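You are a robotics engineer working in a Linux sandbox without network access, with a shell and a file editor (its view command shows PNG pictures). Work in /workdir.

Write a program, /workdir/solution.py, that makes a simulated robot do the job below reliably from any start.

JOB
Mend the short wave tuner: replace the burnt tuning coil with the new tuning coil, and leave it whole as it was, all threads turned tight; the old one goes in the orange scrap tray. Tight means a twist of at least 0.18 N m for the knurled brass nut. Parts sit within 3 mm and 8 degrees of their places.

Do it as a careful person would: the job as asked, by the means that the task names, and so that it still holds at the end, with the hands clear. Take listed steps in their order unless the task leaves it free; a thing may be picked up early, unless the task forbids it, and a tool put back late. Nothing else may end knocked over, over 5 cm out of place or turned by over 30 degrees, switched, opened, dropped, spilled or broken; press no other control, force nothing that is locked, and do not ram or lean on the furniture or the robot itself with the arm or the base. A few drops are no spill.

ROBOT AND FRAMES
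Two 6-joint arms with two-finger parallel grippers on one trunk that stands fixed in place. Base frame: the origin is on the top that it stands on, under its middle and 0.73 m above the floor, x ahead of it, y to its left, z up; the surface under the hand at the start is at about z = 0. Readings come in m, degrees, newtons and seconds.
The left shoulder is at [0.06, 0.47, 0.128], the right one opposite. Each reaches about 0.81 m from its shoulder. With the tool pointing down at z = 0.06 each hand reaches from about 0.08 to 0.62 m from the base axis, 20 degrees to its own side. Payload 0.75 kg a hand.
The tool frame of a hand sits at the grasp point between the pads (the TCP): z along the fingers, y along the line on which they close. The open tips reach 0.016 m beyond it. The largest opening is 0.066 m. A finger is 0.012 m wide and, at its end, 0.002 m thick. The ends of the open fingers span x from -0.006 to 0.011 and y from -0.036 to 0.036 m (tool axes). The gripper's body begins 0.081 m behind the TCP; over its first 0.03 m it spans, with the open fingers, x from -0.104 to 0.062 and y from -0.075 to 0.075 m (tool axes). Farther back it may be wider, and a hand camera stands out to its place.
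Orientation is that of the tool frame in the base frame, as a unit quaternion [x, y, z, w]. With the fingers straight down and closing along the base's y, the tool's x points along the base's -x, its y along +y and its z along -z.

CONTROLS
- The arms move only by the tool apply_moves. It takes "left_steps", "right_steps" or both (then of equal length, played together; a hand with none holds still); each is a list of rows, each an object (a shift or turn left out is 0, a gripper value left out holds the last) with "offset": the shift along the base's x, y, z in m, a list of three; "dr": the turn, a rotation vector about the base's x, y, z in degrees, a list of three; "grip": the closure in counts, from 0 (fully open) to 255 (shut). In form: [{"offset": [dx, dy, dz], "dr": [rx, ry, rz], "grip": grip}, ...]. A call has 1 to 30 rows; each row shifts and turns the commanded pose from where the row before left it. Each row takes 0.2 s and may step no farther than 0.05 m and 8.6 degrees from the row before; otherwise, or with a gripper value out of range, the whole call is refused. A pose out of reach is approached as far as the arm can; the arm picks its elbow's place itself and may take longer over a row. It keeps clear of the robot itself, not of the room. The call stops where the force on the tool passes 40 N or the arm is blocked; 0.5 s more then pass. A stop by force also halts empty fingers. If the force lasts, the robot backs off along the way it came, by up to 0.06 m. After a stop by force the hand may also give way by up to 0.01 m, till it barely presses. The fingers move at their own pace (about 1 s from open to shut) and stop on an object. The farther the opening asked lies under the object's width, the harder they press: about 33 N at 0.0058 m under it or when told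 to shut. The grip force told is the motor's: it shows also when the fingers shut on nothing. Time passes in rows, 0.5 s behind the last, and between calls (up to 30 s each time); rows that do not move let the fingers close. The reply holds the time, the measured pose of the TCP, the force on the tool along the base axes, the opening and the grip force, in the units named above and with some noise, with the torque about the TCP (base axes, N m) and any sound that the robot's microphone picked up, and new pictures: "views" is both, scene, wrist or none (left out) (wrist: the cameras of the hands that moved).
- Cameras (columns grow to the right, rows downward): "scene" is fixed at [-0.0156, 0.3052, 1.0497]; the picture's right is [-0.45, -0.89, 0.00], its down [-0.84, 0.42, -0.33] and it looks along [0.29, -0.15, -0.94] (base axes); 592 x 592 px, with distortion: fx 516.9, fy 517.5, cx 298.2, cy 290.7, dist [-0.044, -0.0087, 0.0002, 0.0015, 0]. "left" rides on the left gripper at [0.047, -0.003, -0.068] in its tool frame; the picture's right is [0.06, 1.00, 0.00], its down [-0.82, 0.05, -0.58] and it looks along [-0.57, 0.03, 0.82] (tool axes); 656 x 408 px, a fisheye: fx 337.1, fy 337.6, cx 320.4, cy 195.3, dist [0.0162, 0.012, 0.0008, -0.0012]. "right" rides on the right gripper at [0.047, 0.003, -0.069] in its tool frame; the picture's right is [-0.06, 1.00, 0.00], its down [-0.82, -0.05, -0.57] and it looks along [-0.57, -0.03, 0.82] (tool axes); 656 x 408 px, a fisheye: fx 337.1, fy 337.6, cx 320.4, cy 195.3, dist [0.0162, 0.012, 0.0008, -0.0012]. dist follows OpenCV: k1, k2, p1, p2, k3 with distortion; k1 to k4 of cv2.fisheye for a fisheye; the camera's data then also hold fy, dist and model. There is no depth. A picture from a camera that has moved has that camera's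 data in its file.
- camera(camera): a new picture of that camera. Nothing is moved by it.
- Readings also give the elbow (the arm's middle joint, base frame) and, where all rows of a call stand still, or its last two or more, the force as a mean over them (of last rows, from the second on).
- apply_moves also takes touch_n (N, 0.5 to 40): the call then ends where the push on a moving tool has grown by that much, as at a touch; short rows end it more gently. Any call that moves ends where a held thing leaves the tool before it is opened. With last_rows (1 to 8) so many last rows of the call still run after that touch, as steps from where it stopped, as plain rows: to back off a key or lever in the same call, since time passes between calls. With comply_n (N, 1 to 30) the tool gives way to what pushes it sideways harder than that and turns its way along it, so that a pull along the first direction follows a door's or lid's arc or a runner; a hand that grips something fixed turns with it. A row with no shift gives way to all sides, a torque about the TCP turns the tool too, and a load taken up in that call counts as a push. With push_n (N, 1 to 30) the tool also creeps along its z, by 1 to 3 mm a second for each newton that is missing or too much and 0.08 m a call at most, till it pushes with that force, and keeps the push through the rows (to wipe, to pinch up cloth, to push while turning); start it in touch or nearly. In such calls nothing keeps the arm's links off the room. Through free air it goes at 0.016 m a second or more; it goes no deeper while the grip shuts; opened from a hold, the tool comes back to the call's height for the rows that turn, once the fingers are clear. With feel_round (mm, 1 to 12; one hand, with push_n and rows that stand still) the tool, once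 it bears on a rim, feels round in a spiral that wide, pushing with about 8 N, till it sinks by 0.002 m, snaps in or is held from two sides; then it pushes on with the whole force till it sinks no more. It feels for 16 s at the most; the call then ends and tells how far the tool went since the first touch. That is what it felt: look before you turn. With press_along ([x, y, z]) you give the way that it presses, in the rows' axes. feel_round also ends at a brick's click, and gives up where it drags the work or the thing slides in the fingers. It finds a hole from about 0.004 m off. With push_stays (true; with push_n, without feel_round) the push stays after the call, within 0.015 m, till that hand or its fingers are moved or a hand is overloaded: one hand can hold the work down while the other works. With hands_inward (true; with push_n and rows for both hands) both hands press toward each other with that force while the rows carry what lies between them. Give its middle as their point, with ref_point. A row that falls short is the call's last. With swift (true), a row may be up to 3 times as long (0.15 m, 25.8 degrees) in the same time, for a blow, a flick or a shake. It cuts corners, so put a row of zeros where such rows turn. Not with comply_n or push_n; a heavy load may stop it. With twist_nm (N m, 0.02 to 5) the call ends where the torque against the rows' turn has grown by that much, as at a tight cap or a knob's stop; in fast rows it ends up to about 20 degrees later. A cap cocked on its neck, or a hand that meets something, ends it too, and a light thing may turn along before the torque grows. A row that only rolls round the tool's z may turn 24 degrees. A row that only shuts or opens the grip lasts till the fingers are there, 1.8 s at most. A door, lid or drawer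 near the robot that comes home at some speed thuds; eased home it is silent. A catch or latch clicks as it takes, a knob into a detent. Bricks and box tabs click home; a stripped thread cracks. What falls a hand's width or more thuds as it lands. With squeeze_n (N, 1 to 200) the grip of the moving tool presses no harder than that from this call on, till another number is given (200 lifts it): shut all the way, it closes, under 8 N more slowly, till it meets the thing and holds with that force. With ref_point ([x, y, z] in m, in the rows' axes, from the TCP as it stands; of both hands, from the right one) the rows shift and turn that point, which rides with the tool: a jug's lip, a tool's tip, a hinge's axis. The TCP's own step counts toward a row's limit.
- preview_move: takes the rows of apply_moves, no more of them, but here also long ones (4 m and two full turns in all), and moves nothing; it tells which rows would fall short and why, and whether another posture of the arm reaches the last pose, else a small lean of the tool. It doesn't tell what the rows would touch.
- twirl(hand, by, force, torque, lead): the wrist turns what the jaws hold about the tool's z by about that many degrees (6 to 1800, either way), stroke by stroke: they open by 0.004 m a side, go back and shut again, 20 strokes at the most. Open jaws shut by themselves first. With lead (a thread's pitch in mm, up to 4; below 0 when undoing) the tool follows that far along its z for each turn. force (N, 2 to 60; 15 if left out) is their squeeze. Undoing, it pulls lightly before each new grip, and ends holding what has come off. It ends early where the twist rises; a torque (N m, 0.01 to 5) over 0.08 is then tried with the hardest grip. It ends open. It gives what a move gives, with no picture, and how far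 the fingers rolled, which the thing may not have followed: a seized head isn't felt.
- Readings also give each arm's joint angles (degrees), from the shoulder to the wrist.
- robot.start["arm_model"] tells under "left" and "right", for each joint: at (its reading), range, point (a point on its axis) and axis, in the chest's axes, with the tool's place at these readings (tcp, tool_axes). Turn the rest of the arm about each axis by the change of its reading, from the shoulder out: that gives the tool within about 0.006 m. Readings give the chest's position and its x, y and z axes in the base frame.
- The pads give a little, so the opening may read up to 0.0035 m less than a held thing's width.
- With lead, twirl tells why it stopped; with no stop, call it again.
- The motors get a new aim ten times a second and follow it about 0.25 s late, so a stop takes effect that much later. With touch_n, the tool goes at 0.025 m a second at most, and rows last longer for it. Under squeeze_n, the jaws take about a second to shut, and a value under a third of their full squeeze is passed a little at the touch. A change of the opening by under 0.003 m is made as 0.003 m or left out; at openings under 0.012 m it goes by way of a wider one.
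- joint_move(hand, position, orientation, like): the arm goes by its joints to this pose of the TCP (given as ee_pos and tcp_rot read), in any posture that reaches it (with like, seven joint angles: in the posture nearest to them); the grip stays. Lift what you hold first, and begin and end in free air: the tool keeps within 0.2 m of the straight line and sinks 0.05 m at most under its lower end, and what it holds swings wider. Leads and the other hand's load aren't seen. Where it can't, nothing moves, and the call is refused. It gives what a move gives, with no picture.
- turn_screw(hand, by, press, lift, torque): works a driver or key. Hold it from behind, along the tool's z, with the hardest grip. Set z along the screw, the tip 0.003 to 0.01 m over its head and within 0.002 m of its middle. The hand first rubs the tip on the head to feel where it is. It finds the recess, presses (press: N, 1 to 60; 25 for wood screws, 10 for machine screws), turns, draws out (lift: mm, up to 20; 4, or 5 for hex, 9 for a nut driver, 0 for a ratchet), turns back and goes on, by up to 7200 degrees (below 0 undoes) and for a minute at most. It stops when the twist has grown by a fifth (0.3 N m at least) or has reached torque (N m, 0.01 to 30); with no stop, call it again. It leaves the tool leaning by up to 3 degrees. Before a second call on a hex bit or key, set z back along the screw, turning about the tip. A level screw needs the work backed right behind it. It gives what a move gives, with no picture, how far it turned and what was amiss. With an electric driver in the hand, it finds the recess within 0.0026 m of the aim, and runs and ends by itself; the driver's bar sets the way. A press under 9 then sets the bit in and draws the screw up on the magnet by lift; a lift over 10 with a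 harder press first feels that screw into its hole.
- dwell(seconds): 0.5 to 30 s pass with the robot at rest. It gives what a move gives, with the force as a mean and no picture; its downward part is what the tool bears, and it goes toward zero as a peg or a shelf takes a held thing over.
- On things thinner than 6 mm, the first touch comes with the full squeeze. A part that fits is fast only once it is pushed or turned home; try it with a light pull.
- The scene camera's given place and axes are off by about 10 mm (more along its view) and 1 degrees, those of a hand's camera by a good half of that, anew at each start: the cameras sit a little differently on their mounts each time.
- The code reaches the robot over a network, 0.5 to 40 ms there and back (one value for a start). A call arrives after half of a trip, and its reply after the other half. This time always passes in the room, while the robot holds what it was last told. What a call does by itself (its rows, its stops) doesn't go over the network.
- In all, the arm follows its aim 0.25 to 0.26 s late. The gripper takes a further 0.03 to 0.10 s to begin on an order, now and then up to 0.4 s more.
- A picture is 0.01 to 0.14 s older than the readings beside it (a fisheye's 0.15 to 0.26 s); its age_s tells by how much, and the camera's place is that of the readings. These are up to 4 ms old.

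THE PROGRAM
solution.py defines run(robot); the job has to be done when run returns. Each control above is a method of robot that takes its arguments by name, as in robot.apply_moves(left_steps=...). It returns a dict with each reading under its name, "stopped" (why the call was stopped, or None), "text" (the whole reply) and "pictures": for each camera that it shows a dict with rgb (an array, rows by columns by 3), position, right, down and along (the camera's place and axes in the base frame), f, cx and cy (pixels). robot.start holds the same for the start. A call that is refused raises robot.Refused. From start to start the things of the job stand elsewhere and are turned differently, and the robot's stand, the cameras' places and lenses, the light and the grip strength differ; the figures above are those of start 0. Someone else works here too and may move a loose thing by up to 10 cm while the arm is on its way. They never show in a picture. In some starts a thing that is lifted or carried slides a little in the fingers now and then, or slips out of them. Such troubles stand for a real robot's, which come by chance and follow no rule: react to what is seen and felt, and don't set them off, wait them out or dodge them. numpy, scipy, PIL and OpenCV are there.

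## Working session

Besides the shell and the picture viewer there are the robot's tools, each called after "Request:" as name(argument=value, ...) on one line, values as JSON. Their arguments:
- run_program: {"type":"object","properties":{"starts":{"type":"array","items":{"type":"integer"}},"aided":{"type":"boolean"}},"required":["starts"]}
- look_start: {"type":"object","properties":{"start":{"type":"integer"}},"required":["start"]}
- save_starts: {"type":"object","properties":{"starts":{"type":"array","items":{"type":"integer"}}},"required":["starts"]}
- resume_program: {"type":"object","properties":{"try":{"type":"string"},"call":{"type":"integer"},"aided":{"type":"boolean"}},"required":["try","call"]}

Start 0 reads:
time_s: 0.0
left_ee_pos: [0.2922, 0.2006, 0.27]
left_tcp_rot: [0.002, 1.0, 0.006, -0.006]
left_wrist_force: [-0.6, -0.4, 0.6]
left_ft_torque: [-0.02, 0.02, 0.01]
left_gripper_width: 0.0659
left_grasp_force: 0.0
left_joint angles: [49.2, 0.5, 0.0, 81.4, 0.1, 99.1, 49.0]
left_elbow: [0.1011, 0.4231, 0.427]
right_ee_pos: [0.2832, -0.0509, 0.2676]
right_tcp_rot: [-0.004, 1.0, -0.01, -0.005]
right_wrist_force: [0.1, 0.4, -0.7]
right_ft_torque: [0.01, 0.02, -0.01]
right_gripper_width: 0.0659
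right_grasp_force: 0.0
right_joint angles: [61.9, 29.3, 0.0, 39.8, 0.1, 112.2, 61.4]
right_elbow: [0.154, -0.294, 0.3601]
chest position: [0.0, 0.0, 0.1281]
chest axes: [[1.0, -0.0002, 0.0], [0.0002, 1.0, 0.0], [0.0, 0.0, 1.0]]
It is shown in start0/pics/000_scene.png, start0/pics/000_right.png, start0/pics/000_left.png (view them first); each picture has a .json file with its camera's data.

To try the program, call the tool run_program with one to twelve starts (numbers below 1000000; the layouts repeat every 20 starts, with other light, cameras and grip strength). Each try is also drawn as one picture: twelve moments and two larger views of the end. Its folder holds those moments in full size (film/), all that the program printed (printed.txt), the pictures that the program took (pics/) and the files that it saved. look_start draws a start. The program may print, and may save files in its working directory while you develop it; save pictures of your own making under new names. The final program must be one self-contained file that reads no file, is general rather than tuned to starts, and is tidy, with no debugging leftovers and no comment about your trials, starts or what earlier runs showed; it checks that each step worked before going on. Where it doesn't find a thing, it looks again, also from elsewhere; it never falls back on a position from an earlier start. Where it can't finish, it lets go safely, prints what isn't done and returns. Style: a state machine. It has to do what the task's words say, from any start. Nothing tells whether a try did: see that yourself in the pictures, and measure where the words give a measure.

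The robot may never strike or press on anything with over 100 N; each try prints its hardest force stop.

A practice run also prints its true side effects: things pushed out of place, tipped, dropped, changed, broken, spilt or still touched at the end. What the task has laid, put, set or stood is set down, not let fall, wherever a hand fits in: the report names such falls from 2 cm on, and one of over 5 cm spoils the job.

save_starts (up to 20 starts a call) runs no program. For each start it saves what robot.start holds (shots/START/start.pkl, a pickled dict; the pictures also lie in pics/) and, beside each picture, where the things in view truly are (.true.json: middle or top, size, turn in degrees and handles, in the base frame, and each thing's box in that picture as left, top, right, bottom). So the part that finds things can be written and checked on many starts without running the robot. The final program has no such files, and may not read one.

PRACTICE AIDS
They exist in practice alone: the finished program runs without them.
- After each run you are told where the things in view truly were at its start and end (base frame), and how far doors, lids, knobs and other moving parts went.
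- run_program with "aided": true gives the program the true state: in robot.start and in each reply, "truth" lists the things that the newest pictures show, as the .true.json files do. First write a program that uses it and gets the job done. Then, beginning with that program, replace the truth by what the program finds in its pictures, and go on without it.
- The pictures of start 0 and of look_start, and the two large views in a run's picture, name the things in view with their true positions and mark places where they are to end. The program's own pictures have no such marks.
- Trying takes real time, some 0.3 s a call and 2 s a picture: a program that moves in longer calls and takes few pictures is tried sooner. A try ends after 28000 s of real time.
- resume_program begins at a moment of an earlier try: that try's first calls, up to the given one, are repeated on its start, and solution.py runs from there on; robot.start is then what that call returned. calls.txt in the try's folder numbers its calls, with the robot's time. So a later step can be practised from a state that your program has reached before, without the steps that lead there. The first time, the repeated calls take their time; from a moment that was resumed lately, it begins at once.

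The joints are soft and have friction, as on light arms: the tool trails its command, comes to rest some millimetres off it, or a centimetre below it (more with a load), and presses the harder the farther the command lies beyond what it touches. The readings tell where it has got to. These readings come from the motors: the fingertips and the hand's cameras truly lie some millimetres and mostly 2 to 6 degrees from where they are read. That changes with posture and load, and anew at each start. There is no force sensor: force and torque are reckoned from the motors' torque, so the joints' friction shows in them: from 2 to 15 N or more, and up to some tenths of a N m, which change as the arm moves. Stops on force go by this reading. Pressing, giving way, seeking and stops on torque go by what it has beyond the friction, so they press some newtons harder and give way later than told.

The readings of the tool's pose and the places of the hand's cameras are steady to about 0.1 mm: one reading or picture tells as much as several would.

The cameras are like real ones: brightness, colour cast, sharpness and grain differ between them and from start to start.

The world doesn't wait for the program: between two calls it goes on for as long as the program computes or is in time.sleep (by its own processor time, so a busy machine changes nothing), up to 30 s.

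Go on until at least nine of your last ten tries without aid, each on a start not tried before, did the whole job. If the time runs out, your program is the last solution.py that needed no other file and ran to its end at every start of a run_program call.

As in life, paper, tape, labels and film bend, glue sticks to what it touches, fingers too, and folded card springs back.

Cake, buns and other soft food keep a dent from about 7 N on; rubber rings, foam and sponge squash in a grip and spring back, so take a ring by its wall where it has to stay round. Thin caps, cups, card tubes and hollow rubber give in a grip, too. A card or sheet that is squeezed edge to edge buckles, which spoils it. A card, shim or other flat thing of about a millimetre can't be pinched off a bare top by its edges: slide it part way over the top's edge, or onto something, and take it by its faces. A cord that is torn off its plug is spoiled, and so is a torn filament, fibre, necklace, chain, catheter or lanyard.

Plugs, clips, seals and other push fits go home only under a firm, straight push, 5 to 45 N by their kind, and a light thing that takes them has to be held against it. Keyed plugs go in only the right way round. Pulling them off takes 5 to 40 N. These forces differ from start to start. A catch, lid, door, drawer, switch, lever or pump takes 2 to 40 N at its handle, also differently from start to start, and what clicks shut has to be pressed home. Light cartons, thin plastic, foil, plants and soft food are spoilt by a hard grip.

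```bash
cd /workdir; ls -laR . | head -50; cat start0/pics/*.json; nproc; python3 -c "import cv2, numpy, scipy; print(cv2.__version__, numpy.__version__, scipy.__version__)"
```

```text
.:
total 16
drwxr-xr-x  4 agent agent 4096 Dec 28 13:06 .
drwxr-xr-x 22 root  root  4096 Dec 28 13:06 ..
drwxr-xr-x  2 agent agent 4096 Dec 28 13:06 pics
drwxr-xr-x  3 agent agent 4096 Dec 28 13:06 start0

./pics:
total 8
drwxr-xr-x 2 agent agent 4096 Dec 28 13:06 .
drwxr-xr-x 4 agent agent 4096 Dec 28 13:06 ..

./start0:
total 12
drwxr-xr-x 3 agent agent 4096 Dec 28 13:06 .
drwxr-xr-x 4 agent agent 4096 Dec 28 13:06 ..
drwxr-xr-x 2 agent agent 4096 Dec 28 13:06 pics

./start0/pics:
total 1344
drwxr-xr-x 2 agent agent   4096 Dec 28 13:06 .
drwxr-xr-x 3 agent agent   4096 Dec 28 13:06 ..
-rw-r--r-- 1 agent agent    273 Jan  1  1970 000_left.json
-rw-r--r-- 1 agent agent 390771 Jan  1  1970 000_left.png
-rw-r--r-- 1 agent agent    275 Jan  1  1970 000_right.json
-rw-r--r-- 1 agent agent 404028 Jan  1  1970 000_right.png
-rw-r--r-- 1 agent agent    277 Jan  1  1970 000_scene.json
-rw-r--r-- 1 agent agent 556451 Jan  1  1970 000_scene.png
{"position": [0.2458, 0.1971, 0.3392], "right": [-0.0541, 0.9985, 0.0146], "down": [0.8241, 0.0364, 0.5653], "along": [0.5638, 0.0426, -0.8248], "f": 337.1, "cx": 320.4, "cy": 195.3, "fy": 337.6, "dist": [0.0162, 0.012, 0.0008, -0.0012], "model": "fisheye", "age_s": 0.211}{"position": [0.2377, -0.0465, 0.3362], "right": [0.0522, 0.9985, -0.0187], "down": [0.8238, -0.0325, 0.5661], "along": [0.5646, -0.045, -0.8241], "f": 337.1, "cx": 320.4, "cy": 195.3, "fy": 337.6, "dist": [0.0162, 0.012, 0.0008, -0.0012], "model": "fisheye", "age_s": 0.234}{"position": [-0.0156, 0.3052, 1.0497], "right": [-0.4496, -0.8933, 0.0], "down": [-0.8431, 0.4243, -0.3302], "along":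 [0.295, -0.1485, -0.9439], "f": 516.9, "cx": 298.2, "cy": 290.7, "fy": 517.5, "dist": [-0.044, -0.0087, 0.0002, 0.0015, 0], "model": "radial", "age_s": 0.028}2
4.12.0 2.3.5 1.16.1
```

View /workdir/start0/pics/000_scene.png

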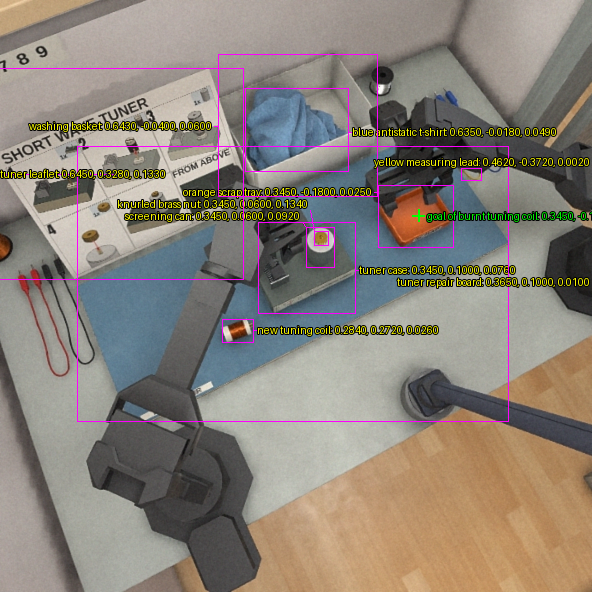

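View /workdir/start0/pics/000_right.png

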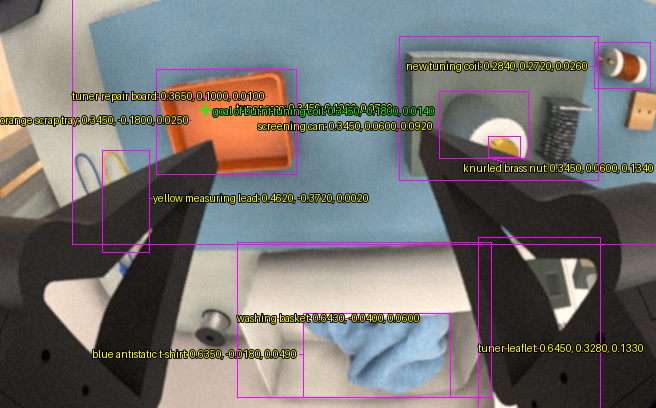

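View /workdir/start0/pics/000_left.png

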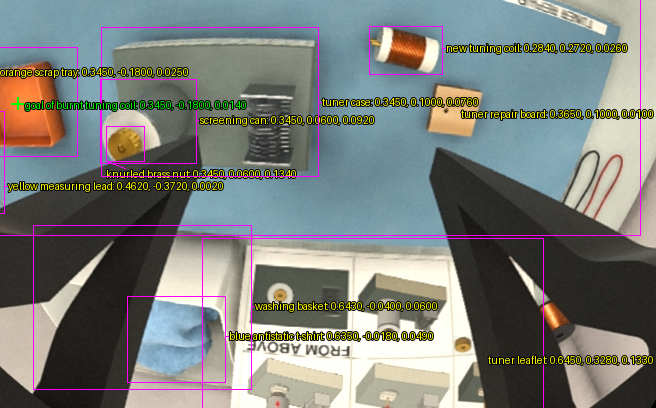

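Request:
save_starts(starts=[0,1,2,3,4,5,6,7,8,9,10,11,12,13,14,15,16,17,18,19])

```text
shots/0: start.pkl, pics/000_scene.true.json, pics/000_right.true.json, pics/000_left.true.json
shots/1: start.pkl, pics/000_scene.true.json, pics/000_right.true.json, pics/000_left.true.json
shots/2: start.pkl, pics/000_scene.true.json, pics/000_right.true.json, pics/000_left.true.json
shots/3: start.pkl, pics/000_scene.true.json, pics/000_right.true.json, pics/000_left.true.json
shots/4: start.pkl, pics/000_scene.true.json, pics/000_right.true.json, pics/000_left.true.json
shots/5: start.pkl, pics/000_scene.true.json, pics/000_right.true.json, pics/000_left.true.json
shots/6: start.pkl, pics/000_scene.true.json, pics/000_right.true.json, pics/000_left.true.json
shots/7: start.pkl, pics/000_scene.true.json, pics/000_right.true.json, pics/000_left.true.json
shots/8: start.pkl, pics/000_scene.true.json, pics/000_right.true.json, pics/000_left.true.json
shots/9: start.pkl, pics/000_scene.true.json, pics/000_right.true.json, pics/000_left.true.json
shots/10: start.pkl, pics/000_scene.true.json, pics/000_right.true.json, pics/000_left.true.json
shots/11: start.pkl, pics/000_scene.true.json, pics/000_right.true.json, pics/000_left.true.json
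shots/12: start.pkl, pics/000_scene.true.json, pics/000_right.true.json, pics/000_left.true.json
shots/13: start.pkl, pics/000_scene.true.json, pics/000_right.true.json, pics/000_left.true.json
shots/14: start.pkl, pics/000_scene.true.json, pics/000_right.true.json, pics/000_left.true.json
shots/15: start.pkl, pics/000_scene.true.json, pics/000_right.true.json, pics/000_left.true.json
shots/16: start.pkl, pics/000_scene.true.json, pics/000_right.true.json, pics/000_left.true.json
shots/17: start.pkl, pics/000_scene.true.json, pics/000_right.true.json, pics/000_left.true.json
shots/18: start.pkl, pics/000_scene.true.json, pics/000_right.true.json, pics/000_left.true.json
shots/19: start.pkl, pics/000_scene.true.json, pics/000_right.true.json, pics/000_left.true.json
```

```bash
cd /workdir; ls -R shots/0; cat shots/0/pics/000_scene.true.json; echo; python3 -c "
import pickle, pprint
s=pickle.load(open('shots/0/start.pkl','rb'))
for k,v in s.items():
    if k=='pictures':
        for c,p in v.items():
            print(c,{a:(b if a!='rgb' else b.shape) for a,b in p.items()})
    else: print(k, repr(v))
"
```

```text
shots/0:
pics
start.pkl

shots/0/pics:
000_left.json
000_left.png
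000_left.true.json
000_right.json
000_right.png
000_right.true.json
000_scene.json
000_scene.png
000_scene.true.json
{"time_s": 0.0, "things": [{"name": "screening can", "centre": [0.345, 0.06, 0.092], "size": [0.052, 0.053, 0.072], "yaw": -90.0, "tilt": 0, "foot_top_z": [0.056, 0.128], "box": [306, 227, 334, 267]}, {"name": "new tuning coil", "centre": [0.284, 0.272, 0.026], "size": [0.031, 0.033, 0.06], "yaw": -174.0, "tilt": 90, "foot_top_z": [0.01, 0.041], "box": [222, 319, 253, 342]}, {"name": "knurled brass nut", "centre": [0.345, 0.06, 0.134], "size": [0.027, 0.027, 0.013], "yaw": -90.0, "tilt": 0, "foot_top_z": [0.128, 0.141], "box": [314, 231, 328, 245]}, {"name": "orange scrap tray", "top": [0.345, -0.18, 0.014], "size": [0.122, 0.092], "yaw": -90.0}, {"name": "tuner case", "centre": [0.345, 0.1, 0.076], "size": [0.19, 0.12, 0.131], "yaw": -90.0, "tilt": 0, "foot_top_z": [0.01, 0.141], "box": [258, 222, 355, 313]}, {"name": "orange scrap tray", "centre": [0.345, -0.18, 0.025], "size": [0.13, 0.1, 0.03], "yaw": -90.0, "tilt": 0, "foot_top_z": [0.01, 0.04], "box": [378, 185, 453, 247]}, {"name": "tuner repair board", "centre": [0.365, 0.1, 0.01], "size": [0.88, 0.33, 0.02], "yaw": -90.0, "tilt": 0, "foot_top_z": [0.0, 0.02], "box": [77, 146, 508, 421]}, {"name": "tuner leaflet", "centre": [0.645, 0.328, 0.133], "size": [0.42, 0.193, 0.265], "yaw": -90.0, "tilt": 0, "foot_top_z": [0.0, 0.265], "box": [-10, 68, 243, 279]}, {"name": "blue antistatic t-shirt", "centre": [0.635, -0.018, 0.049], "corners": [[0.72, -0.118, 0.007], [0.698, 0.058, 0.067], [0.546, 0.054, 0.009], [0.562, -0.157, 0.015]], "top_z": 0.15, "own_corners": [[0.543, -0.026, 0.01], [0.645, 0.002, 0.007], [0.554, -0.146, 0.017], [0.567, 0.042, 0.006]], "lies_open": 0.12, "neck": [0.743, -0.049, 0.01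], "box": [245, 88, 348, 171]}, {"name": "washing basket", "centre": [0.643, -0.04, 0.06], "size": [0.3, 0.21, 0.12], "yaw": -90.0, "tilt": 0, "foot_top_z": [0.0, 0.12], "box": [218, 54, 377, 196]}, {"name": "yellow measuring lead", "centre": [0.462, -0.372, 0.002], "corners": [[0.563, -0.386, 0.007], [0.563, -0.358, 0.007], [0.374, -0.36, 0.002], [0.374, -0.382, 0.002]], "top_z": 0.007, "box": [461, 168, 481, 180]}]}
stopped None
text 'time_s: 0.0\nleft_ee_pos: [0.2922, 0.2006, 0.27]\nleft_tcp_rot: [0.002, 1.0, 0.006, -0.006]\nleft_wrist_force: [-0.6, -0.4, 0.6]\nleft_ft_torque: [-0.02, 0.02, 0.01]\nleft_gripper_width: 0.0659\nleft_grasp_force: 0.0\nleft_joint angles: [49.2, 0.5, 0.0, 81.4, 0.1, 99.1, 49.0]\nleft_elbow: [0.1011, 0.4231, 0.427]\nright_ee_pos: [0.2832, -0.0509, 0.2676]\nright_tcp_rot: [-0.004, 1.0, -0.01, -0.005]\nright_wrist_force: [0.1, 0.4, -0.7]\nright_ft_torque: [0.01, 0.02, -0.01]\nright_gripper_width: 0.0659\nright_grasp_force: 0.0\nright_joint angles: [61.9, 29.3, 0.0, 39.8, 0.1, 112.2, 61.4]\nright_elbow: [0.154, -0.294, 0.3601]\nchest position: [0.0, 0.0, 0.1281]\nchest axes: [[1.0, -0.0002, 0.0], [0.0002, 1.0, 0.0], [0.0, 0.0, 1.0]]'
time_s 0.0
left_ee_pos [0.2922, 0.2006, 0.27]
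left_tcp_rot [0.002, 1.0, 0.006, -0.006]
left_wrist_force [-0.6, -0.4, 0.6]
left_ft_torque [-0.02, 0.02, 0.01]
left_gripper_width 0.0659
left_grasp_force 0.0
left_joint angles [49.2, 0.5, 0.0, 81.4, 0.1, 99.1, 49.0]
left_elbow [0.1011, 0.4231, 0.427]
right_ee_pos [0.2832, -0.0509, 0.2676]
right_tcp_rot [-0.004, 1.0, -0.01, -0.005]
right_wrist_force [0.1, 0.4, -0.7]
right_ft_torque [0.01, 0.02, -0.01]
right_gripper_width 0.0659
right_grasp_force 0.0
right_joint angles [61.9, 29.3, 0.0, 39.8, 0.1, 112.2, 61.4]
right_elbow [0.154, -0.294, 0.3601]
chest position [0.0, 0.0, 0.1281]
chest axes [[1.0, -0.0002, 0.0], [0.0002, 1.0, 0.0], [0.0, 0.0, 1.0]]
scene {'position': array([-0.0156,  0.3052,  1.0497]), 'right': array([-0.4496, -0.8933,  0.    ]), 'down': array([-0.8431,  0.4243, -0.3302]), 'along': array([ 0.295 , -0.1485, -0.9439]), 'f': 516.9, 'cx': 298.2, 'cy': 290.7, 'fy': 517.5, 'dist': array([-0.044 , -0.0087,  0.0002,  0.0015,  0.    ]), 'model': 'radial', 'age_s': 0.028, 'rgb': (592, 592, 3)}
right {'position': array([ 0.2377, -0.0465,  0.3362]), 'right': array([ 0.0522,  0.9985, -0.0187]), 'down': array([ 0.8238, -0.0325,  0.5661]), 'along': array([ 0.5646, -0.045 , -0.8241]), 'f': 337.1, 'cx': 320.4, 'cy': 195.3, 'fy': 337.6, 'dist': array([ 0.0162,  0.012 ,  0.0008, -0.0012]), 'model': 'fisheye', 'age_s': 0.234, 'rgb': (408, 656, 3)}
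left {'position': array([0.2458, 0.1971, 0.3392]), 'right': array([-0.0541,  0.9985,  0.0146]), 'down': array([0.8241, 0.0364, 0.5653]), 'along': array([ 0.5638,  0.0426, -0.8248]), 'f': 337.1, 'cx': 320.4, 'cy': 195.3, 'fy': 337.6, 'dist': array([ 0.0162,  0.012 ,  0.0008, -0.0012]), 'model': 'fisheye', 'age_s': 0.211, 'rgb': (408, 656, 3)}
arm_model {'left': {'at': [49.23, 0.51, 0.01, 81.42, 0.08, 99.12, 48.95], 'range': [[-175.0, 175.0], [-104.0, 70.0], [0.0, 0.0], [2.0, 178.0], [-175.0, 175.0], [-105.0, 126.0], [-175.0, 175.0]], 'point': [[0.06, 0.47, -0.048], [0.06, 0.47, 0.0], [0.06, 0.47, 0.0], [0.1006, 0.4229, 0.2995], [0.2299, 0.2729, 0.3276], [0.2946, 0.198, 0.3416], [0.2932, 0.1993, 0.2369]], 'axis': [[0.0, 0.0, -1.0], [0.7573, 0.6531, 0.0], [0.0, 0.0, 0.0], [0.7573, 0.6531, 0.0], [-0.6466, 0.7498, -0.1405], [0.7574, 0.6529, -0.0014], [0.013, -0.0129, 0.9998]], 'slides': [False, False, False, False, False, False, False], 'tcp': [0.2921, 0.2005, 0.1419], 'tool_axes': [[-0.9999, 0.0041, 0.0122], [0.0043, 0.9999, 0.0128], [-0.0122, 0.0129, -0.9998]]}, 'right': {'at': [61.94, 29.35, 0.0, 39.76, 0.1, 112.18, 61.44], 'range': [[-175.0, 175.0], [-104.0, 70.0], [0.0, 0.0], [2.0, 178.0], [-175.0, 175.0], [-105.0, 126.0], [-175.0, 175.0]], 'point': [[0.06, -0.47, -0.048], [0.06, -0.47, 0.0], [0.06, -0.47, 0.0], [0.1536, -0.2944, 0.2323], [0.2415, -0.1296, 0.3037], [0.2854, -0.0471, 0.3393], [0.2842, -0.0491, 0.2346]], 'axis': [[0.0, 0.0, 1.0], [-0.8825, 0.4704, 0.0], [0.0, 0.0, 0.0], [-0.8825, 0.4704, 0.0], [0.4395, 0.8244, 0.3567], [-0.8827, 0.4698, 0.0016], [-0.012, -0.019, -0.9997]], 'slides': [False, False, False, False, False, False, False], 'tcp': [0.2831, -0.0509, 0.1396], 'tool_axes': [[-0.9999, -0.0084, 0.0113], [-0.0086, 0.9998, -0.0189], [-0.0112, -0.019, -0.9998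]]}}
```

```bash
cd /workdir; cat > /tmp/m.py <<'E'
import pickle, json, numpy as np, cv2
ims=[]
for i in range(20):
    s=pickle.load(open(f'shots/{i}/start.pkl','rb'))
    t=json.load(open(f'shots/{i}/pics/000_scene.true.json'))
    print(i, s['left_ee_pos'], s['right_ee_pos'], s['pictures']['scene']['position'], s['pictures']['scene']['rgb'].shape,s['pictures']['left']['rgb'].shape, s['chest position'])
    for th in t['things']:
        if 'centre' in th: print('    ',th['name'],th['centre'],th.get('size'),th.get('yaw'),th.get('tilt'))
    im=s['pictures']['scene']['rgb'][:,:,::-1].copy()
    cv2.putText(im,str(i),(10,30),0,1,(0,255,255),2)
    ims.append(cv2.resize(im,(592,592)))
for k in range(0,20,6):
    sub=ims[k:k+6]
    while len(sub)<6: sub.append(np.zeros_like(ims[0]))
    cv2.imwrite(f'/tmp/scene{k}.png',np.vstack([np.hstack(sub[:3]),np.hstack(sub[3:])]))
E
python3 /tmp/m.py
```

```text
0 [0.2922, 0.2006, 0.27] [0.2832, -0.0509, 0.2676] [-0.0156  0.3052  1.0497] (592, 592, 3) (408, 656, 3) [0.0, 0.0, 0.1281]
     screening can [0.345, 0.06, 0.092] [0.052, 0.053, 0.072] -90.0 0
     new tuning coil [0.284, 0.272, 0.026] [0.031, 0.033, 0.06] -174.0 90
     knurled brass nut [0.345, 0.06, 0.134] [0.027, 0.027, 0.013] -90.0 0
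     tuner case [0.345, 0.1, 0.076] [0.19, 0.12, 0.131] -90.0 0
     orange scrap tray [0.345, -0.18, 0.025] [0.13, 0.1, 0.03] -90.0 0
     tuner repair board [0.365, 0.1, 0.01] [0.88, 0.33, 0.02] -90.0 0
     tuner leaflet [0.645, 0.328, 0.133] [0.42, 0.193, 0.265] -90.0 0
     blue antistatic t-shirt [0.635, -0.018, 0.049] None None None
     washing basket [0.643, -0.04, 0.06] [0.3, 0.21, 0.12] -90.0 0
     yellow measuring lead [0.462, -0.372, 0.002] None None None
1 [0.3287, 0.26, 0.2907] [0.2841, -0.0429, 0.2673] [0.0832 0.3017 1.0588] (592, 592, 3) (408, 656, 3) [-0.0001, -0.0001, 0.1282]
     screening can [0.345, 0.06, 0.092] [0.052, 0.053, 0.072] -90.0 0
     new tuning coil [0.339, 0.415, 0.026] [0.031, 0.033, 0.06] -175.0 90
     knurled brass nut [0.345, 0.06, 0.134] [0.027, 0.027, 0.013] -90.0 0
     tuner case [0.345, 0.1, 0.076] [0.19, 0.12, 0.131] -90.0 0
     orange scrap tray [0.345, -0.18, 0.025] [0.13, 0.1, 0.03] -90.0 0
     tuner repair board [0.365, 0.1, 0.01] [0.88, 0.33, 0.02] -90.0 0
     tuner leaflet [0.645, 0.328, 0.133] [0.42, 0.193, 0.265] -90.0 0
     blue antistatic t-shirt [0.635, -0.018, 0.049] None None None
     washing basket [0.643, -0.04, 0.06] [0.3, 0.21, 0.12] -90.0 0
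     black measuring lead [0.461, 0.572, 0.002] None None None
2 [0.3319, 0.1228, 0.2684] [0.3106, -0.1671, 0.2686] [-0.0671  0.1438  1.4237] (592, 592, 3) (408, 656, 3) [-0.0002, 0.0001, 0.1279]
     screening can [0.345, -0.04, 0.092] [0.052, 0.053, 0.072] -90.0 0
     new tuning coil [0.265, 0.208, 0.026] [0.031, 0.033, 0.06] 176.0 90
     knurled brass nut [0.345, -0.04, 0.134] [0.027, 0.027, 0.013] -90.0 0
     tuner case [0.345, 0.0, 0.076] [0.19, 0.12, 0.131] -90.0 0
     orange scrap tray [0.345, -0.28, 0.025] [0.13, 0.1, 0.03] -90.0 0
     tuner repair board [0.365, 0.0, 0.01] [0.88, 0.33, 0.02] -90.0 0
     tuner leaflet [0.645, 0.228, 0.133] [0.42, 0.193, 0.265] -90.0 0
     blue antistatic t-shirt [0.635, -0.118, 0.049] None None None
     washing basket [0.643, -0.14, 0.06] [0.3, 0.21, 0.12] -90.0 0
     yellow measuring lead [0.462, -0.472, 0.002] None None None
3 [0.2824, 0.0583, 0.2681] [0.3164, -0.156, 0.2687] [ 0.0224 -0.0128  1.0936] (592, 592, 3) (408, 656, 3) [-0.0001, -0.0, 0.1281]
     screening can [0.345, -0.04, 0.092] [0.052, 0.053, 0.072] -90.0 0
     new tuning coil [0.256, 0.197, 0.026] [0.031, 0.033, 0.06] -177.0 90
     knurled brass nut [0.345, -0.04, 0.134] [0.027, 0.027, 0.013] -90.0 0
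     tuner case [0.345, 0.0, 0.076] [0.19, 0.12, 0.131] -90.0 0
     tuner repair board [0.365, 0.0, 0.01] [0.88, 0.33, 0.02] -90.0 0
     orange scrap tray [0.345, -0.28, 0.025] [0.13, 0.1, 0.03] -90.0 0
     blue antistatic t-shirt [0.635, -0.118, 0.049] None None None
     washing basket [0.643, -0.14, 0.06] [0.3, 0.21, 0.12] -90.0 0
     tuner leaflet [0.645, 0.228, 0.133] [0.42, 0.193, 0.265] -90.0 0
     yellow measuring lead [0.462, -0.472, 0.002] None None None
4 [0.2995, 0.1883, 0.2695] [0.2778, -0.0742, 0.268] [0.0174 0.0534 1.0863] (592, 592, 3) (408, 656, 3) [0.0002, 0.0, 0.128]
     screening can [0.345, 0.06, 0.092] [0.052, 0.053, 0.072] -90.0 0
     new tuning coil [0.27, 0.275, 0.026] [0.031, 0.033, 0.06] 177.0 90
     knurled brass nut [0.345, 0.06, 0.134] [0.027, 0.027, 0.013] -90.0 0
     tuner case [0.345, 0.1, 0.076] [0.19, 0.12, 0.131] -90.0 0
     tuner repair board [0.365, 0.1, 0.01] [0.88, 0.33, 0.02] -90.0 0
     orange scrap tray [0.345, -0.18, 0.025] [0.13, 0.1, 0.03] -90.0 0
     tuner leaflet [0.645, 0.328, 0.133] [0.42, 0.193, 0.265] -90.0 0
     blue antistatic t-shirt [0.635, -0.018, 0.049] None None None
     washing basket [0.643, -0.04, 0.06] [0.3, 0.21, 0.12] -90.0 0
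     yellow measuring lead [0.462, -0.372, 0.002] None None None
5 [0.2852, 0.0436, 0.2677] [0.3389, -0.2444, 0.2696] [-0.2113 -0.6452  1.1569] (592, 592, 3) (408, 656, 3) [-0.0002, -0.0001, 0.1281]
     screening can [0.345, -0.09, 0.092] [0.052, 0.053, 0.072] -90.0 0
     new tuning coil [0.346, 0.277, 0.026] [0.031, 0.033, 0.06] -175.0 90
     knurled brass nut [0.345, -0.09, 0.134] [0.027, 0.027, 0.013] -90.0 0
     tuner case [0.345, -0.05, 0.076] [0.19, 0.12, 0.131] -90.0 0
     orange scrap tray [0.345, -0.33, 0.025] [0.13, 0.1, 0.03] -90.0 0
     tuner repair board [0.365, -0.05, 0.01] [0.88, 0.33, 0.02] -90.0 0
     blue antistatic t-shirt [0.635, -0.168, 0.049] None None None
     washing basket [0.643, -0.19, 0.06] [0.3, 0.21, 0.12] -90.0 0
     yellow measuring lead [0.462, -0.522, 0.002] None None None
     tuner leaflet [0.645, 0.178, 0.133] [0.42, 0.193, 0.265] -90.0 0
     blue measuring lead [0.461, -0.575, 0.002] None None None
6 [0.3386, 0.1013, 0.2679] [0.3265, -0.1336, 0.2684] [ 0.0252 -0.1073  1.0483] (592, 592, 3) (408, 656, 3) [0.0, 0.0001, 0.128]
     screening can [0.345, -0.04, 0.092] [0.052, 0.053, 0.072] -90.0 0
     new tuning coil [0.384, 0.223, 0.026] [0.031, 0.033, 0.06] 7.0 90
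     knurled brass nut [0.345, -0.04, 0.134] [0.027, 0.027, 0.013] -90.0 0
     tuner case [0.345, 0.0, 0.076] [0.19, 0.12, 0.131] -90.0 0
     tuner repair board [0.365, 0.0, 0.01] [0.88, 0.33, 0.02] -90.0 0
     orange scrap tray [0.345, -0.28, 0.025] [0.13, 0.1, 0.03] -90.0 0
     tuner leaflet [0.645, 0.228, 0.133] [0.42, 0.193, 0.265] -90.0 0
     blue antistatic t-shirt [0.635, -0.118, 0.049] None None None
     washing basket [0.643, -0.14, 0.06] [0.3, 0.21, 0.12] -90.0 0
7 [0.3207, 0.1487, 0.2684] [0.3347, -0.1099, 0.2678] [-0.0327  0.1351  1.4059] (592, 592, 3) (408, 656, 3) [-0.0001, 0.0001, 0.128]
     screening can [0.345, 0.01, 0.092] [0.052, 0.053, 0.072] -90.0 0
     new tuning coil [0.346, 0.378, 0.026] [0.031, 0.033, 0.06] 179.0 90
     knurled brass nut [0.345, 0.01, 0.134] [0.027, 0.027, 0.013] -90.0 0
     tuner case [0.345, 0.05, 0.076] [0.19, 0.12, 0.131] -90.0 0
     orange scrap tray [0.345, -0.23, 0.025] [0.13, 0.1, 0.03] -90.0 0
     tuner repair board [0.365, 0.05, 0.01] [0.88, 0.33, 0.02] -90.0 0
     blue antistatic t-shirt [0.635, -0.068, 0.049] None None None
     tuner leaflet [0.645, 0.278, 0.133] [0.42, 0.193, 0.265] -90.0 0
     washing basket [0.643, -0.09, 0.06] [0.3, 0.21, 0.12] -90.0 0
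     yellow measuring lead [0.462, -0.422, 0.002] None None None
8 [0.3004, 0.1875, 0.3086] [0.2769, -0.0764, 0.268] [-0.0551  0.2342  1.4115] (592, 592, 3) (408, 656, 3) [0.0, -0.0001, 0.128]
     screening can [0.345, 0.06, 0.092] [0.052, 0.053, 0.072] -90.0 0
     new tuning coil [0.306, 0.268, 0.026] [0.031, 0.033, 0.06] 177.0 90
     knurled brass nut [0.345, 0.06, 0.134] [0.027, 0.027, 0.013] -90.0 0
     orange scrap tray [0.345, -0.18, 0.025] [0.13, 0.1, 0.03] -90.0 0
     tuner case [0.345, 0.1, 0.076] [0.19, 0.12, 0.131] -90.0 0
     tuner repair board [0.365, 0.1, 0.01] [0.88, 0.33, 0.02] -90.0 0
     blue antistatic t-shirt [0.635, -0.017, 0.049] None None None
     tuner leaflet [0.645, 0.328, 0.133] [0.42, 0.193, 0.265] -90.0 0
     washing basket [0.643, -0.04, 0.06] [0.3, 0.21, 0.12] -90.0 0
     yellow measuring lead [0.462, -0.372, 0.002] None None None
9 [0.3319, 0.1224, 0.2684] [0.2572, -0.1316, 0.3063] [-0.0182  0.0157  1.0411] (592, 592, 3) (408, 656, 3) [-0.0, 0.0002, 0.1279]
     screening can [0.345, -0.04, 0.092] [0.052, 0.053, 0.072] -90.0 0
     new tuning coil [0.389, 0.214, 0.026] [0.031, 0.033, 0.06] 176.0 90
     knurled brass nut [0.345, -0.04, 0.134] [0.027, 0.027, 0.013] -90.0 0
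     tuner case [0.345, 0.0, 0.076] [0.19, 0.12, 0.131] -90.0 0
     tuner repair board [0.365, 0.0, 0.01] [0.88, 0.33, 0.02] -90.0 0
     orange scrap tray [0.345, -0.28, 0.025] [0.13, 0.1, 0.03] -90.0 0
     tuner leaflet [0.645, 0.228, 0.133] [0.42, 0.193, 0.265] -90.0 0
     blue antistatic t-shirt [0.635, -0.118, 0.049] None None None
10 [0.28, 0.0694, 0.2681] [0.3176, -0.1549, 0.2908] [-0.1763 -0.099   1.3728] (592, 592, 3) (408, 656, 3) [0.0001, -0.0002, 0.128]
     screening can [0.345, -0.04, 0.092] [0.052, 0.053, 0.072] -90.0 0
     new tuning coil [0.294, 0.243, 0.026] [0.031, 0.033, 0.06] 176.0 90
     knurled brass nut [0.345, -0.04, 0.134] [0.027, 0.027, 0.013] -90.0 0
     tuner case [0.345, 0.0, 0.076] [0.19, 0.12, 0.131] -90.0 0
     tuner repair board [0.365, 0.0, 0.01] [0.88, 0.33, 0.02] -90.0 0
     orange scrap tray [0.345, -0.28, 0.025] [0.13, 0.1, 0.03] -90.0 0
     blue antistatic t-shirt [0.635, -0.118, 0.049] None None None
     washing basket [0.643, -0.14, 0.06] [0.3, 0.21, 0.12] -90.0 0
     tuner leaflet [0.645, 0.228, 0.133] [0.42, 0.193, 0.265] -90.0 0
11 [0.2789, 0.0744, 0.2681] [0.3285, -0.1276, 0.2679] [-0.1319  0.0761  1.371 ] (592, 592, 3) (408, 656, 3) [0.0, 0.0002, 0.1281]
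     screening can [0.345, -0.04, 0.092] [0.052, 0.053, 0.072] -90.0 0
     new tuning coil [0.384, 0.281, 0.026] [0.031, 0.033, 0.06] 176.0 90
     knurled brass nut [0.345, -0.04, 0.134] [0.027, 0.027, 0.013] -90.0 0
     tuner case [0.345, 0.0, 0.076] [0.19, 0.12, 0.131] -90.0 0
     tuner repair board [0.365, 0.0, 0.01] [0.88, 0.33, 0.02] -90.0 0
     orange scrap tray [0.345, -0.28, 0.025] [0.13, 0.1, 0.03] -90.0 0
     blue antistatic t-shirt [0.635, -0.118, 0.049] None None None
     washing basket [0.643, -0.14, 0.06] [0.3, 0.21, 0.12] -90.0 0
     tuner leaflet [0.645, 0.228, 0.133] [0.42, 0.193, 0.265] -90.0 0
12 [0.3241, 0.1418, 0.2684] [0.2785, -0.0737, 0.2677] [-0.0318  0.4703  0.9293] (592, 592, 3) (408, 656, 3) [0.0, -0.0, 0.1279]
     screening can [0.345, 0.01, 0.092] [0.052, 0.053, 0.072] -90.0 0
     new tuning coil [0.38, 0.281, 0.026] [0.031, 0.033, 0.06] -2.0 90
     knurled brass nut [0.345, 0.01, 0.134] [0.027, 0.027, 0.013] -90.0 0
     tuner case [0.345, 0.05, 0.076] [0.19, 0.12, 0.131] -90.0 0
     tuner repair board [0.365, 0.05, 0.01] [0.88, 0.33, 0.02] -90.0 0
     orange scrap tray [0.345, -0.23, 0.025] [0.13, 0.1, 0.03] -90.0 0
     tuner leaflet [0.645, 0.278, 0.133] [0.42, 0.193, 0.265] -90.0 0
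     blue antistatic t-shirt [0.635, -0.068, 0.049] None None None
     washing basket [0.643, -0.09, 0.06] [0.3, 0.21, 0.12] -90.0 0
13 [0.3343, 0.1151, 0.2683] [0.3161, -0.1574, 0.2688] [-0.085  -0.0075  0.6395] (592, 592, 3) (408, 656, 3) [-0.0003, -0.0001, 0.1282]
     screening can [0.345, -0.04, 0.092] [0.052, 0.053, 0.072] -90.0 0
     new tuning coil [0.363, 0.301, 0.026] [0.031, 0.033, 0.06] -174.0 90
     knurled brass nut [0.345, -0.04, 0.134] [0.027, 0.027, 0.013] -90.0 0
     tuner case [0.345, 0.0, 0.076] [0.19, 0.12, 0.131] -90.0 0
     orange scrap tray [0.345, -0.28, 0.025] [0.13, 0.1, 0.03] -90.0 0
     tuner repair board [0.365, 0.0, 0.01] [0.88, 0.33, 0.02] -90.0 0
     tuner leaflet [0.645, 0.228, 0.133] [0.42, 0.193, 0.265] -90.0 0
     blue antistatic t-shirt [0.635, -0.118, 0.049] None None None
     washing basket [0.643, -0.14, 0.06] [0.3, 0.21, 0.12] -90.0 0
     yellow measuring lead [0.462, -0.472, 0.002] None None None
14 [0.3089, 0.1727, 0.2691] [0.2853, -0.0382, 0.2675] [0.0801 0.0938 1.1006] (592, 592, 3) (408, 656, 3) [-0.0001, -0.0, 0.128]
     screening can [0.345, 0.06, 0.092] [0.052, 0.053, 0.072] -90.0 0
     new tuning coil [0.279, 0.228, 0.026] [0.031, 0.033, 0.06] -174.0 90
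     knurled brass nut [0.345, 0.06, 0.134] [0.027, 0.027, 0.013] -90.0 0
     tuner case [0.345, 0.1, 0.076] [0.19, 0.12, 0.131] -90.0 0
     tuner repair board [0.365, 0.1, 0.01] [0.88, 0.33, 0.02] -90.0 0
     orange scrap tray [0.345, -0.18, 0.025] [0.13, 0.1, 0.03] -90.0 0
     tuner leaflet [0.645, 0.328, 0.133] [0.42, 0.193, 0.265] -90.0 0
     blue antistatic t-shirt [0.635, -0.018, 0.049] None None None
     washing basket [0.643, -0.04, 0.06] [0.3, 0.21, 0.12] -90.0 0
15 [0.285, 0.0475, 0.2677] [0.286, -0.2084, 0.3044] [0.018  0.0021 1.058 ] (592, 592, 3) (408, 656, 3) [-0.0001, 0.0001, 0.128]
     screening can [0.345, -0.09, 0.092] [0.052, 0.053, 0.072] -90.0 0
     new tuning coil [0.329, 0.136, 0.026] [0.031, 0.033, 0.06] -114.0 90
     knurled brass nut [0.345, -0.09, 0.134] [0.027, 0.027, 0.013] -90.0 0
     tuner case [0.345, -0.05, 0.076] [0.19, 0.12, 0.131] -90.0 0
     tuner repair board [0.365, -0.05, 0.01] [0.88, 0.33, 0.02] -90.0 0
     orange scrap tray [0.345, -0.33, 0.025] [0.13, 0.1, 0.03] -90.0 0
     tuner leaflet [0.645, 0.178, 0.133] [0.42, 0.193, 0.265] -90.0 0
     blue antistatic t-shirt [0.635, -0.168, 0.049] None None None
     washing basket [0.643, -0.19, 0.06] [0.3, 0.21, 0.12] -90.0 0
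16 [0.2927, 0.1998, 0.2689] [0.2839, -0.0479, 0.2673] [-0.0732  0.0088  0.6532] (592, 592, 3) (408, 656, 3) [0.0, 0.0, 0.1281]
     screening can [0.345, 0.06, 0.092] [0.052, 0.053, 0.072] -90.0 0
     new tuning coil [0.382, 0.266, 0.026] [0.031, 0.033, 0.06] 176.0 90
     knurled brass nut [0.345, 0.06, 0.134] [0.027, 0.027, 0.013] -90.0 0
     tuner case [0.345, 0.1, 0.076] [0.19, 0.12, 0.131] -90.0 0
     orange scrap tray [0.345, -0.18, 0.025] [0.13, 0.1, 0.03] -90.0 0
     tuner repair board [0.365, 0.1, 0.01] [0.88, 0.33, 0.02] -90.0 0
     tuner leaflet [0.645, 0.328, 0.133] [0.42, 0.193, 0.265] -90.0 0
     blue antistatic t-shirt [0.635, -0.018, 0.049] None None None
     washing basket [0.643, -0.04, 0.06] [0.3, 0.21, 0.12] -90.0 0
17 [0.2861, 0.0355, 0.2671] [0.313, -0.278, 0.3157] [-0.2282 -0.629   0.6517] (592, 592, 3) (408, 656, 3) [-0.0002, 0.0, 0.1281]
     screening can [0.345, -0.09, 0.092] [0.052, 0.053, 0.072] -90.0 0
     new tuning coil [0.292, 0.147, 0.026] [0.031, 0.033, 0.06] 180.0 90
     knurled brass nut [0.345, -0.09, 0.134] [0.027, 0.027, 0.013] -90.0 0
     tuner case [0.345, -0.05, 0.076] [0.19, 0.12, 0.131] -90.0 0
     tuner repair board [0.365, -0.05, 0.01] [0.88, 0.33, 0.02] -90.0 0
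     orange scrap tray [0.345, -0.33, 0.025] [0.13, 0.1, 0.03] -90.0 0
     yellow measuring lead [0.462, -0.522, 0.002] None None None
     tuner leaflet [0.645, 0.178, 0.133] [0.42, 0.193, 0.265] -90.0 0
     blue antistatic t-shirt [0.635, -0.167, 0.049] None None None
     washing basket [0.643, -0.19, 0.06] [0.3, 0.21, 0.12] -90.0 0
18 [0.2943, 0.1972, 0.2696] [0.2769, -0.0771, 0.2684] [-0.2094 -0.6216  0.424 ] (592, 592, 3) (408, 656, 3) [-0.0, 0.0001, 0.128]
     screening can [0.345, 0.06, 0.092] [0.052, 0.053, 0.072] -90.0 0
     new tuning coil [0.273, 0.231, 0.026] [0.031, 0.033, 0.06] -174.0 90
     knurled brass nut [0.345, 0.06, 0.134] [0.027, 0.027, 0.013] -90.0 0
     tuner case [0.345, 0.1, 0.076] [0.19, 0.12, 0.131] -90.0 0
     orange scrap tray [0.345, -0.18, 0.025] [0.13, 0.1, 0.03] -90.0 0
     tuner repair board [0.365, 0.1, 0.01] [0.88, 0.33, 0.02] -90.0 0
     tuner leaflet [0.645, 0.328, 0.133] [0.42, 0.193, 0.265] -90.0 0
     blue antistatic t-shirt [0.635, -0.018, 0.049] None None None
     washing basket [0.643, -0.04, 0.06] [0.3, 0.21, 0.12] -90.0 0
     yellow measuring lead [0.462, -0.372, 0.002] None None None
19 [0.2854, 0.0435, 0.2677] [0.3485, -0.2826, 0.2696] [-0.2414 -0.5622  0.6643] (592, 592, 3) (408, 656, 3) [-0.0002, 0.0001, 0.1279]
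     screening can [0.345, -0.09, 0.092] [0.052, 0.053, 0.072] -90.0 0
     new tuning coil [0.364, 0.26, 0.026] [0.031, 0.033, 0.06] 175.0 90
     knurled brass nut [0.345, -0.09, 0.134] [0.027, 0.027, 0.013] -90.0 0
     tuner case [0.345, -0.05, 0.076] [0.19, 0.12, 0.131] -90.0 0
     orange scrap tray [0.345, -0.33, 0.025] [0.13, 0.1, 0.03] -90.0 0
     tuner repair board [0.365, -0.05, 0.01] [0.88, 0.33, 0.02] -90.0 0
     yellow measuring lead [0.462, -0.522, 0.002] None None None
     blue antistatic t-shirt [0.635, -0.168, 0.049] None None None
     washing basket [0.643, -0.19, 0.06] [0.3, 0.21, 0.12] -90.0 0
     blue measuring lead [0.461, -0.575, 0.002] None None None
     tuner leaflet [0.645, 0.178, 0.133] [0.42, 0.193, 0.265] -90.0 0
```

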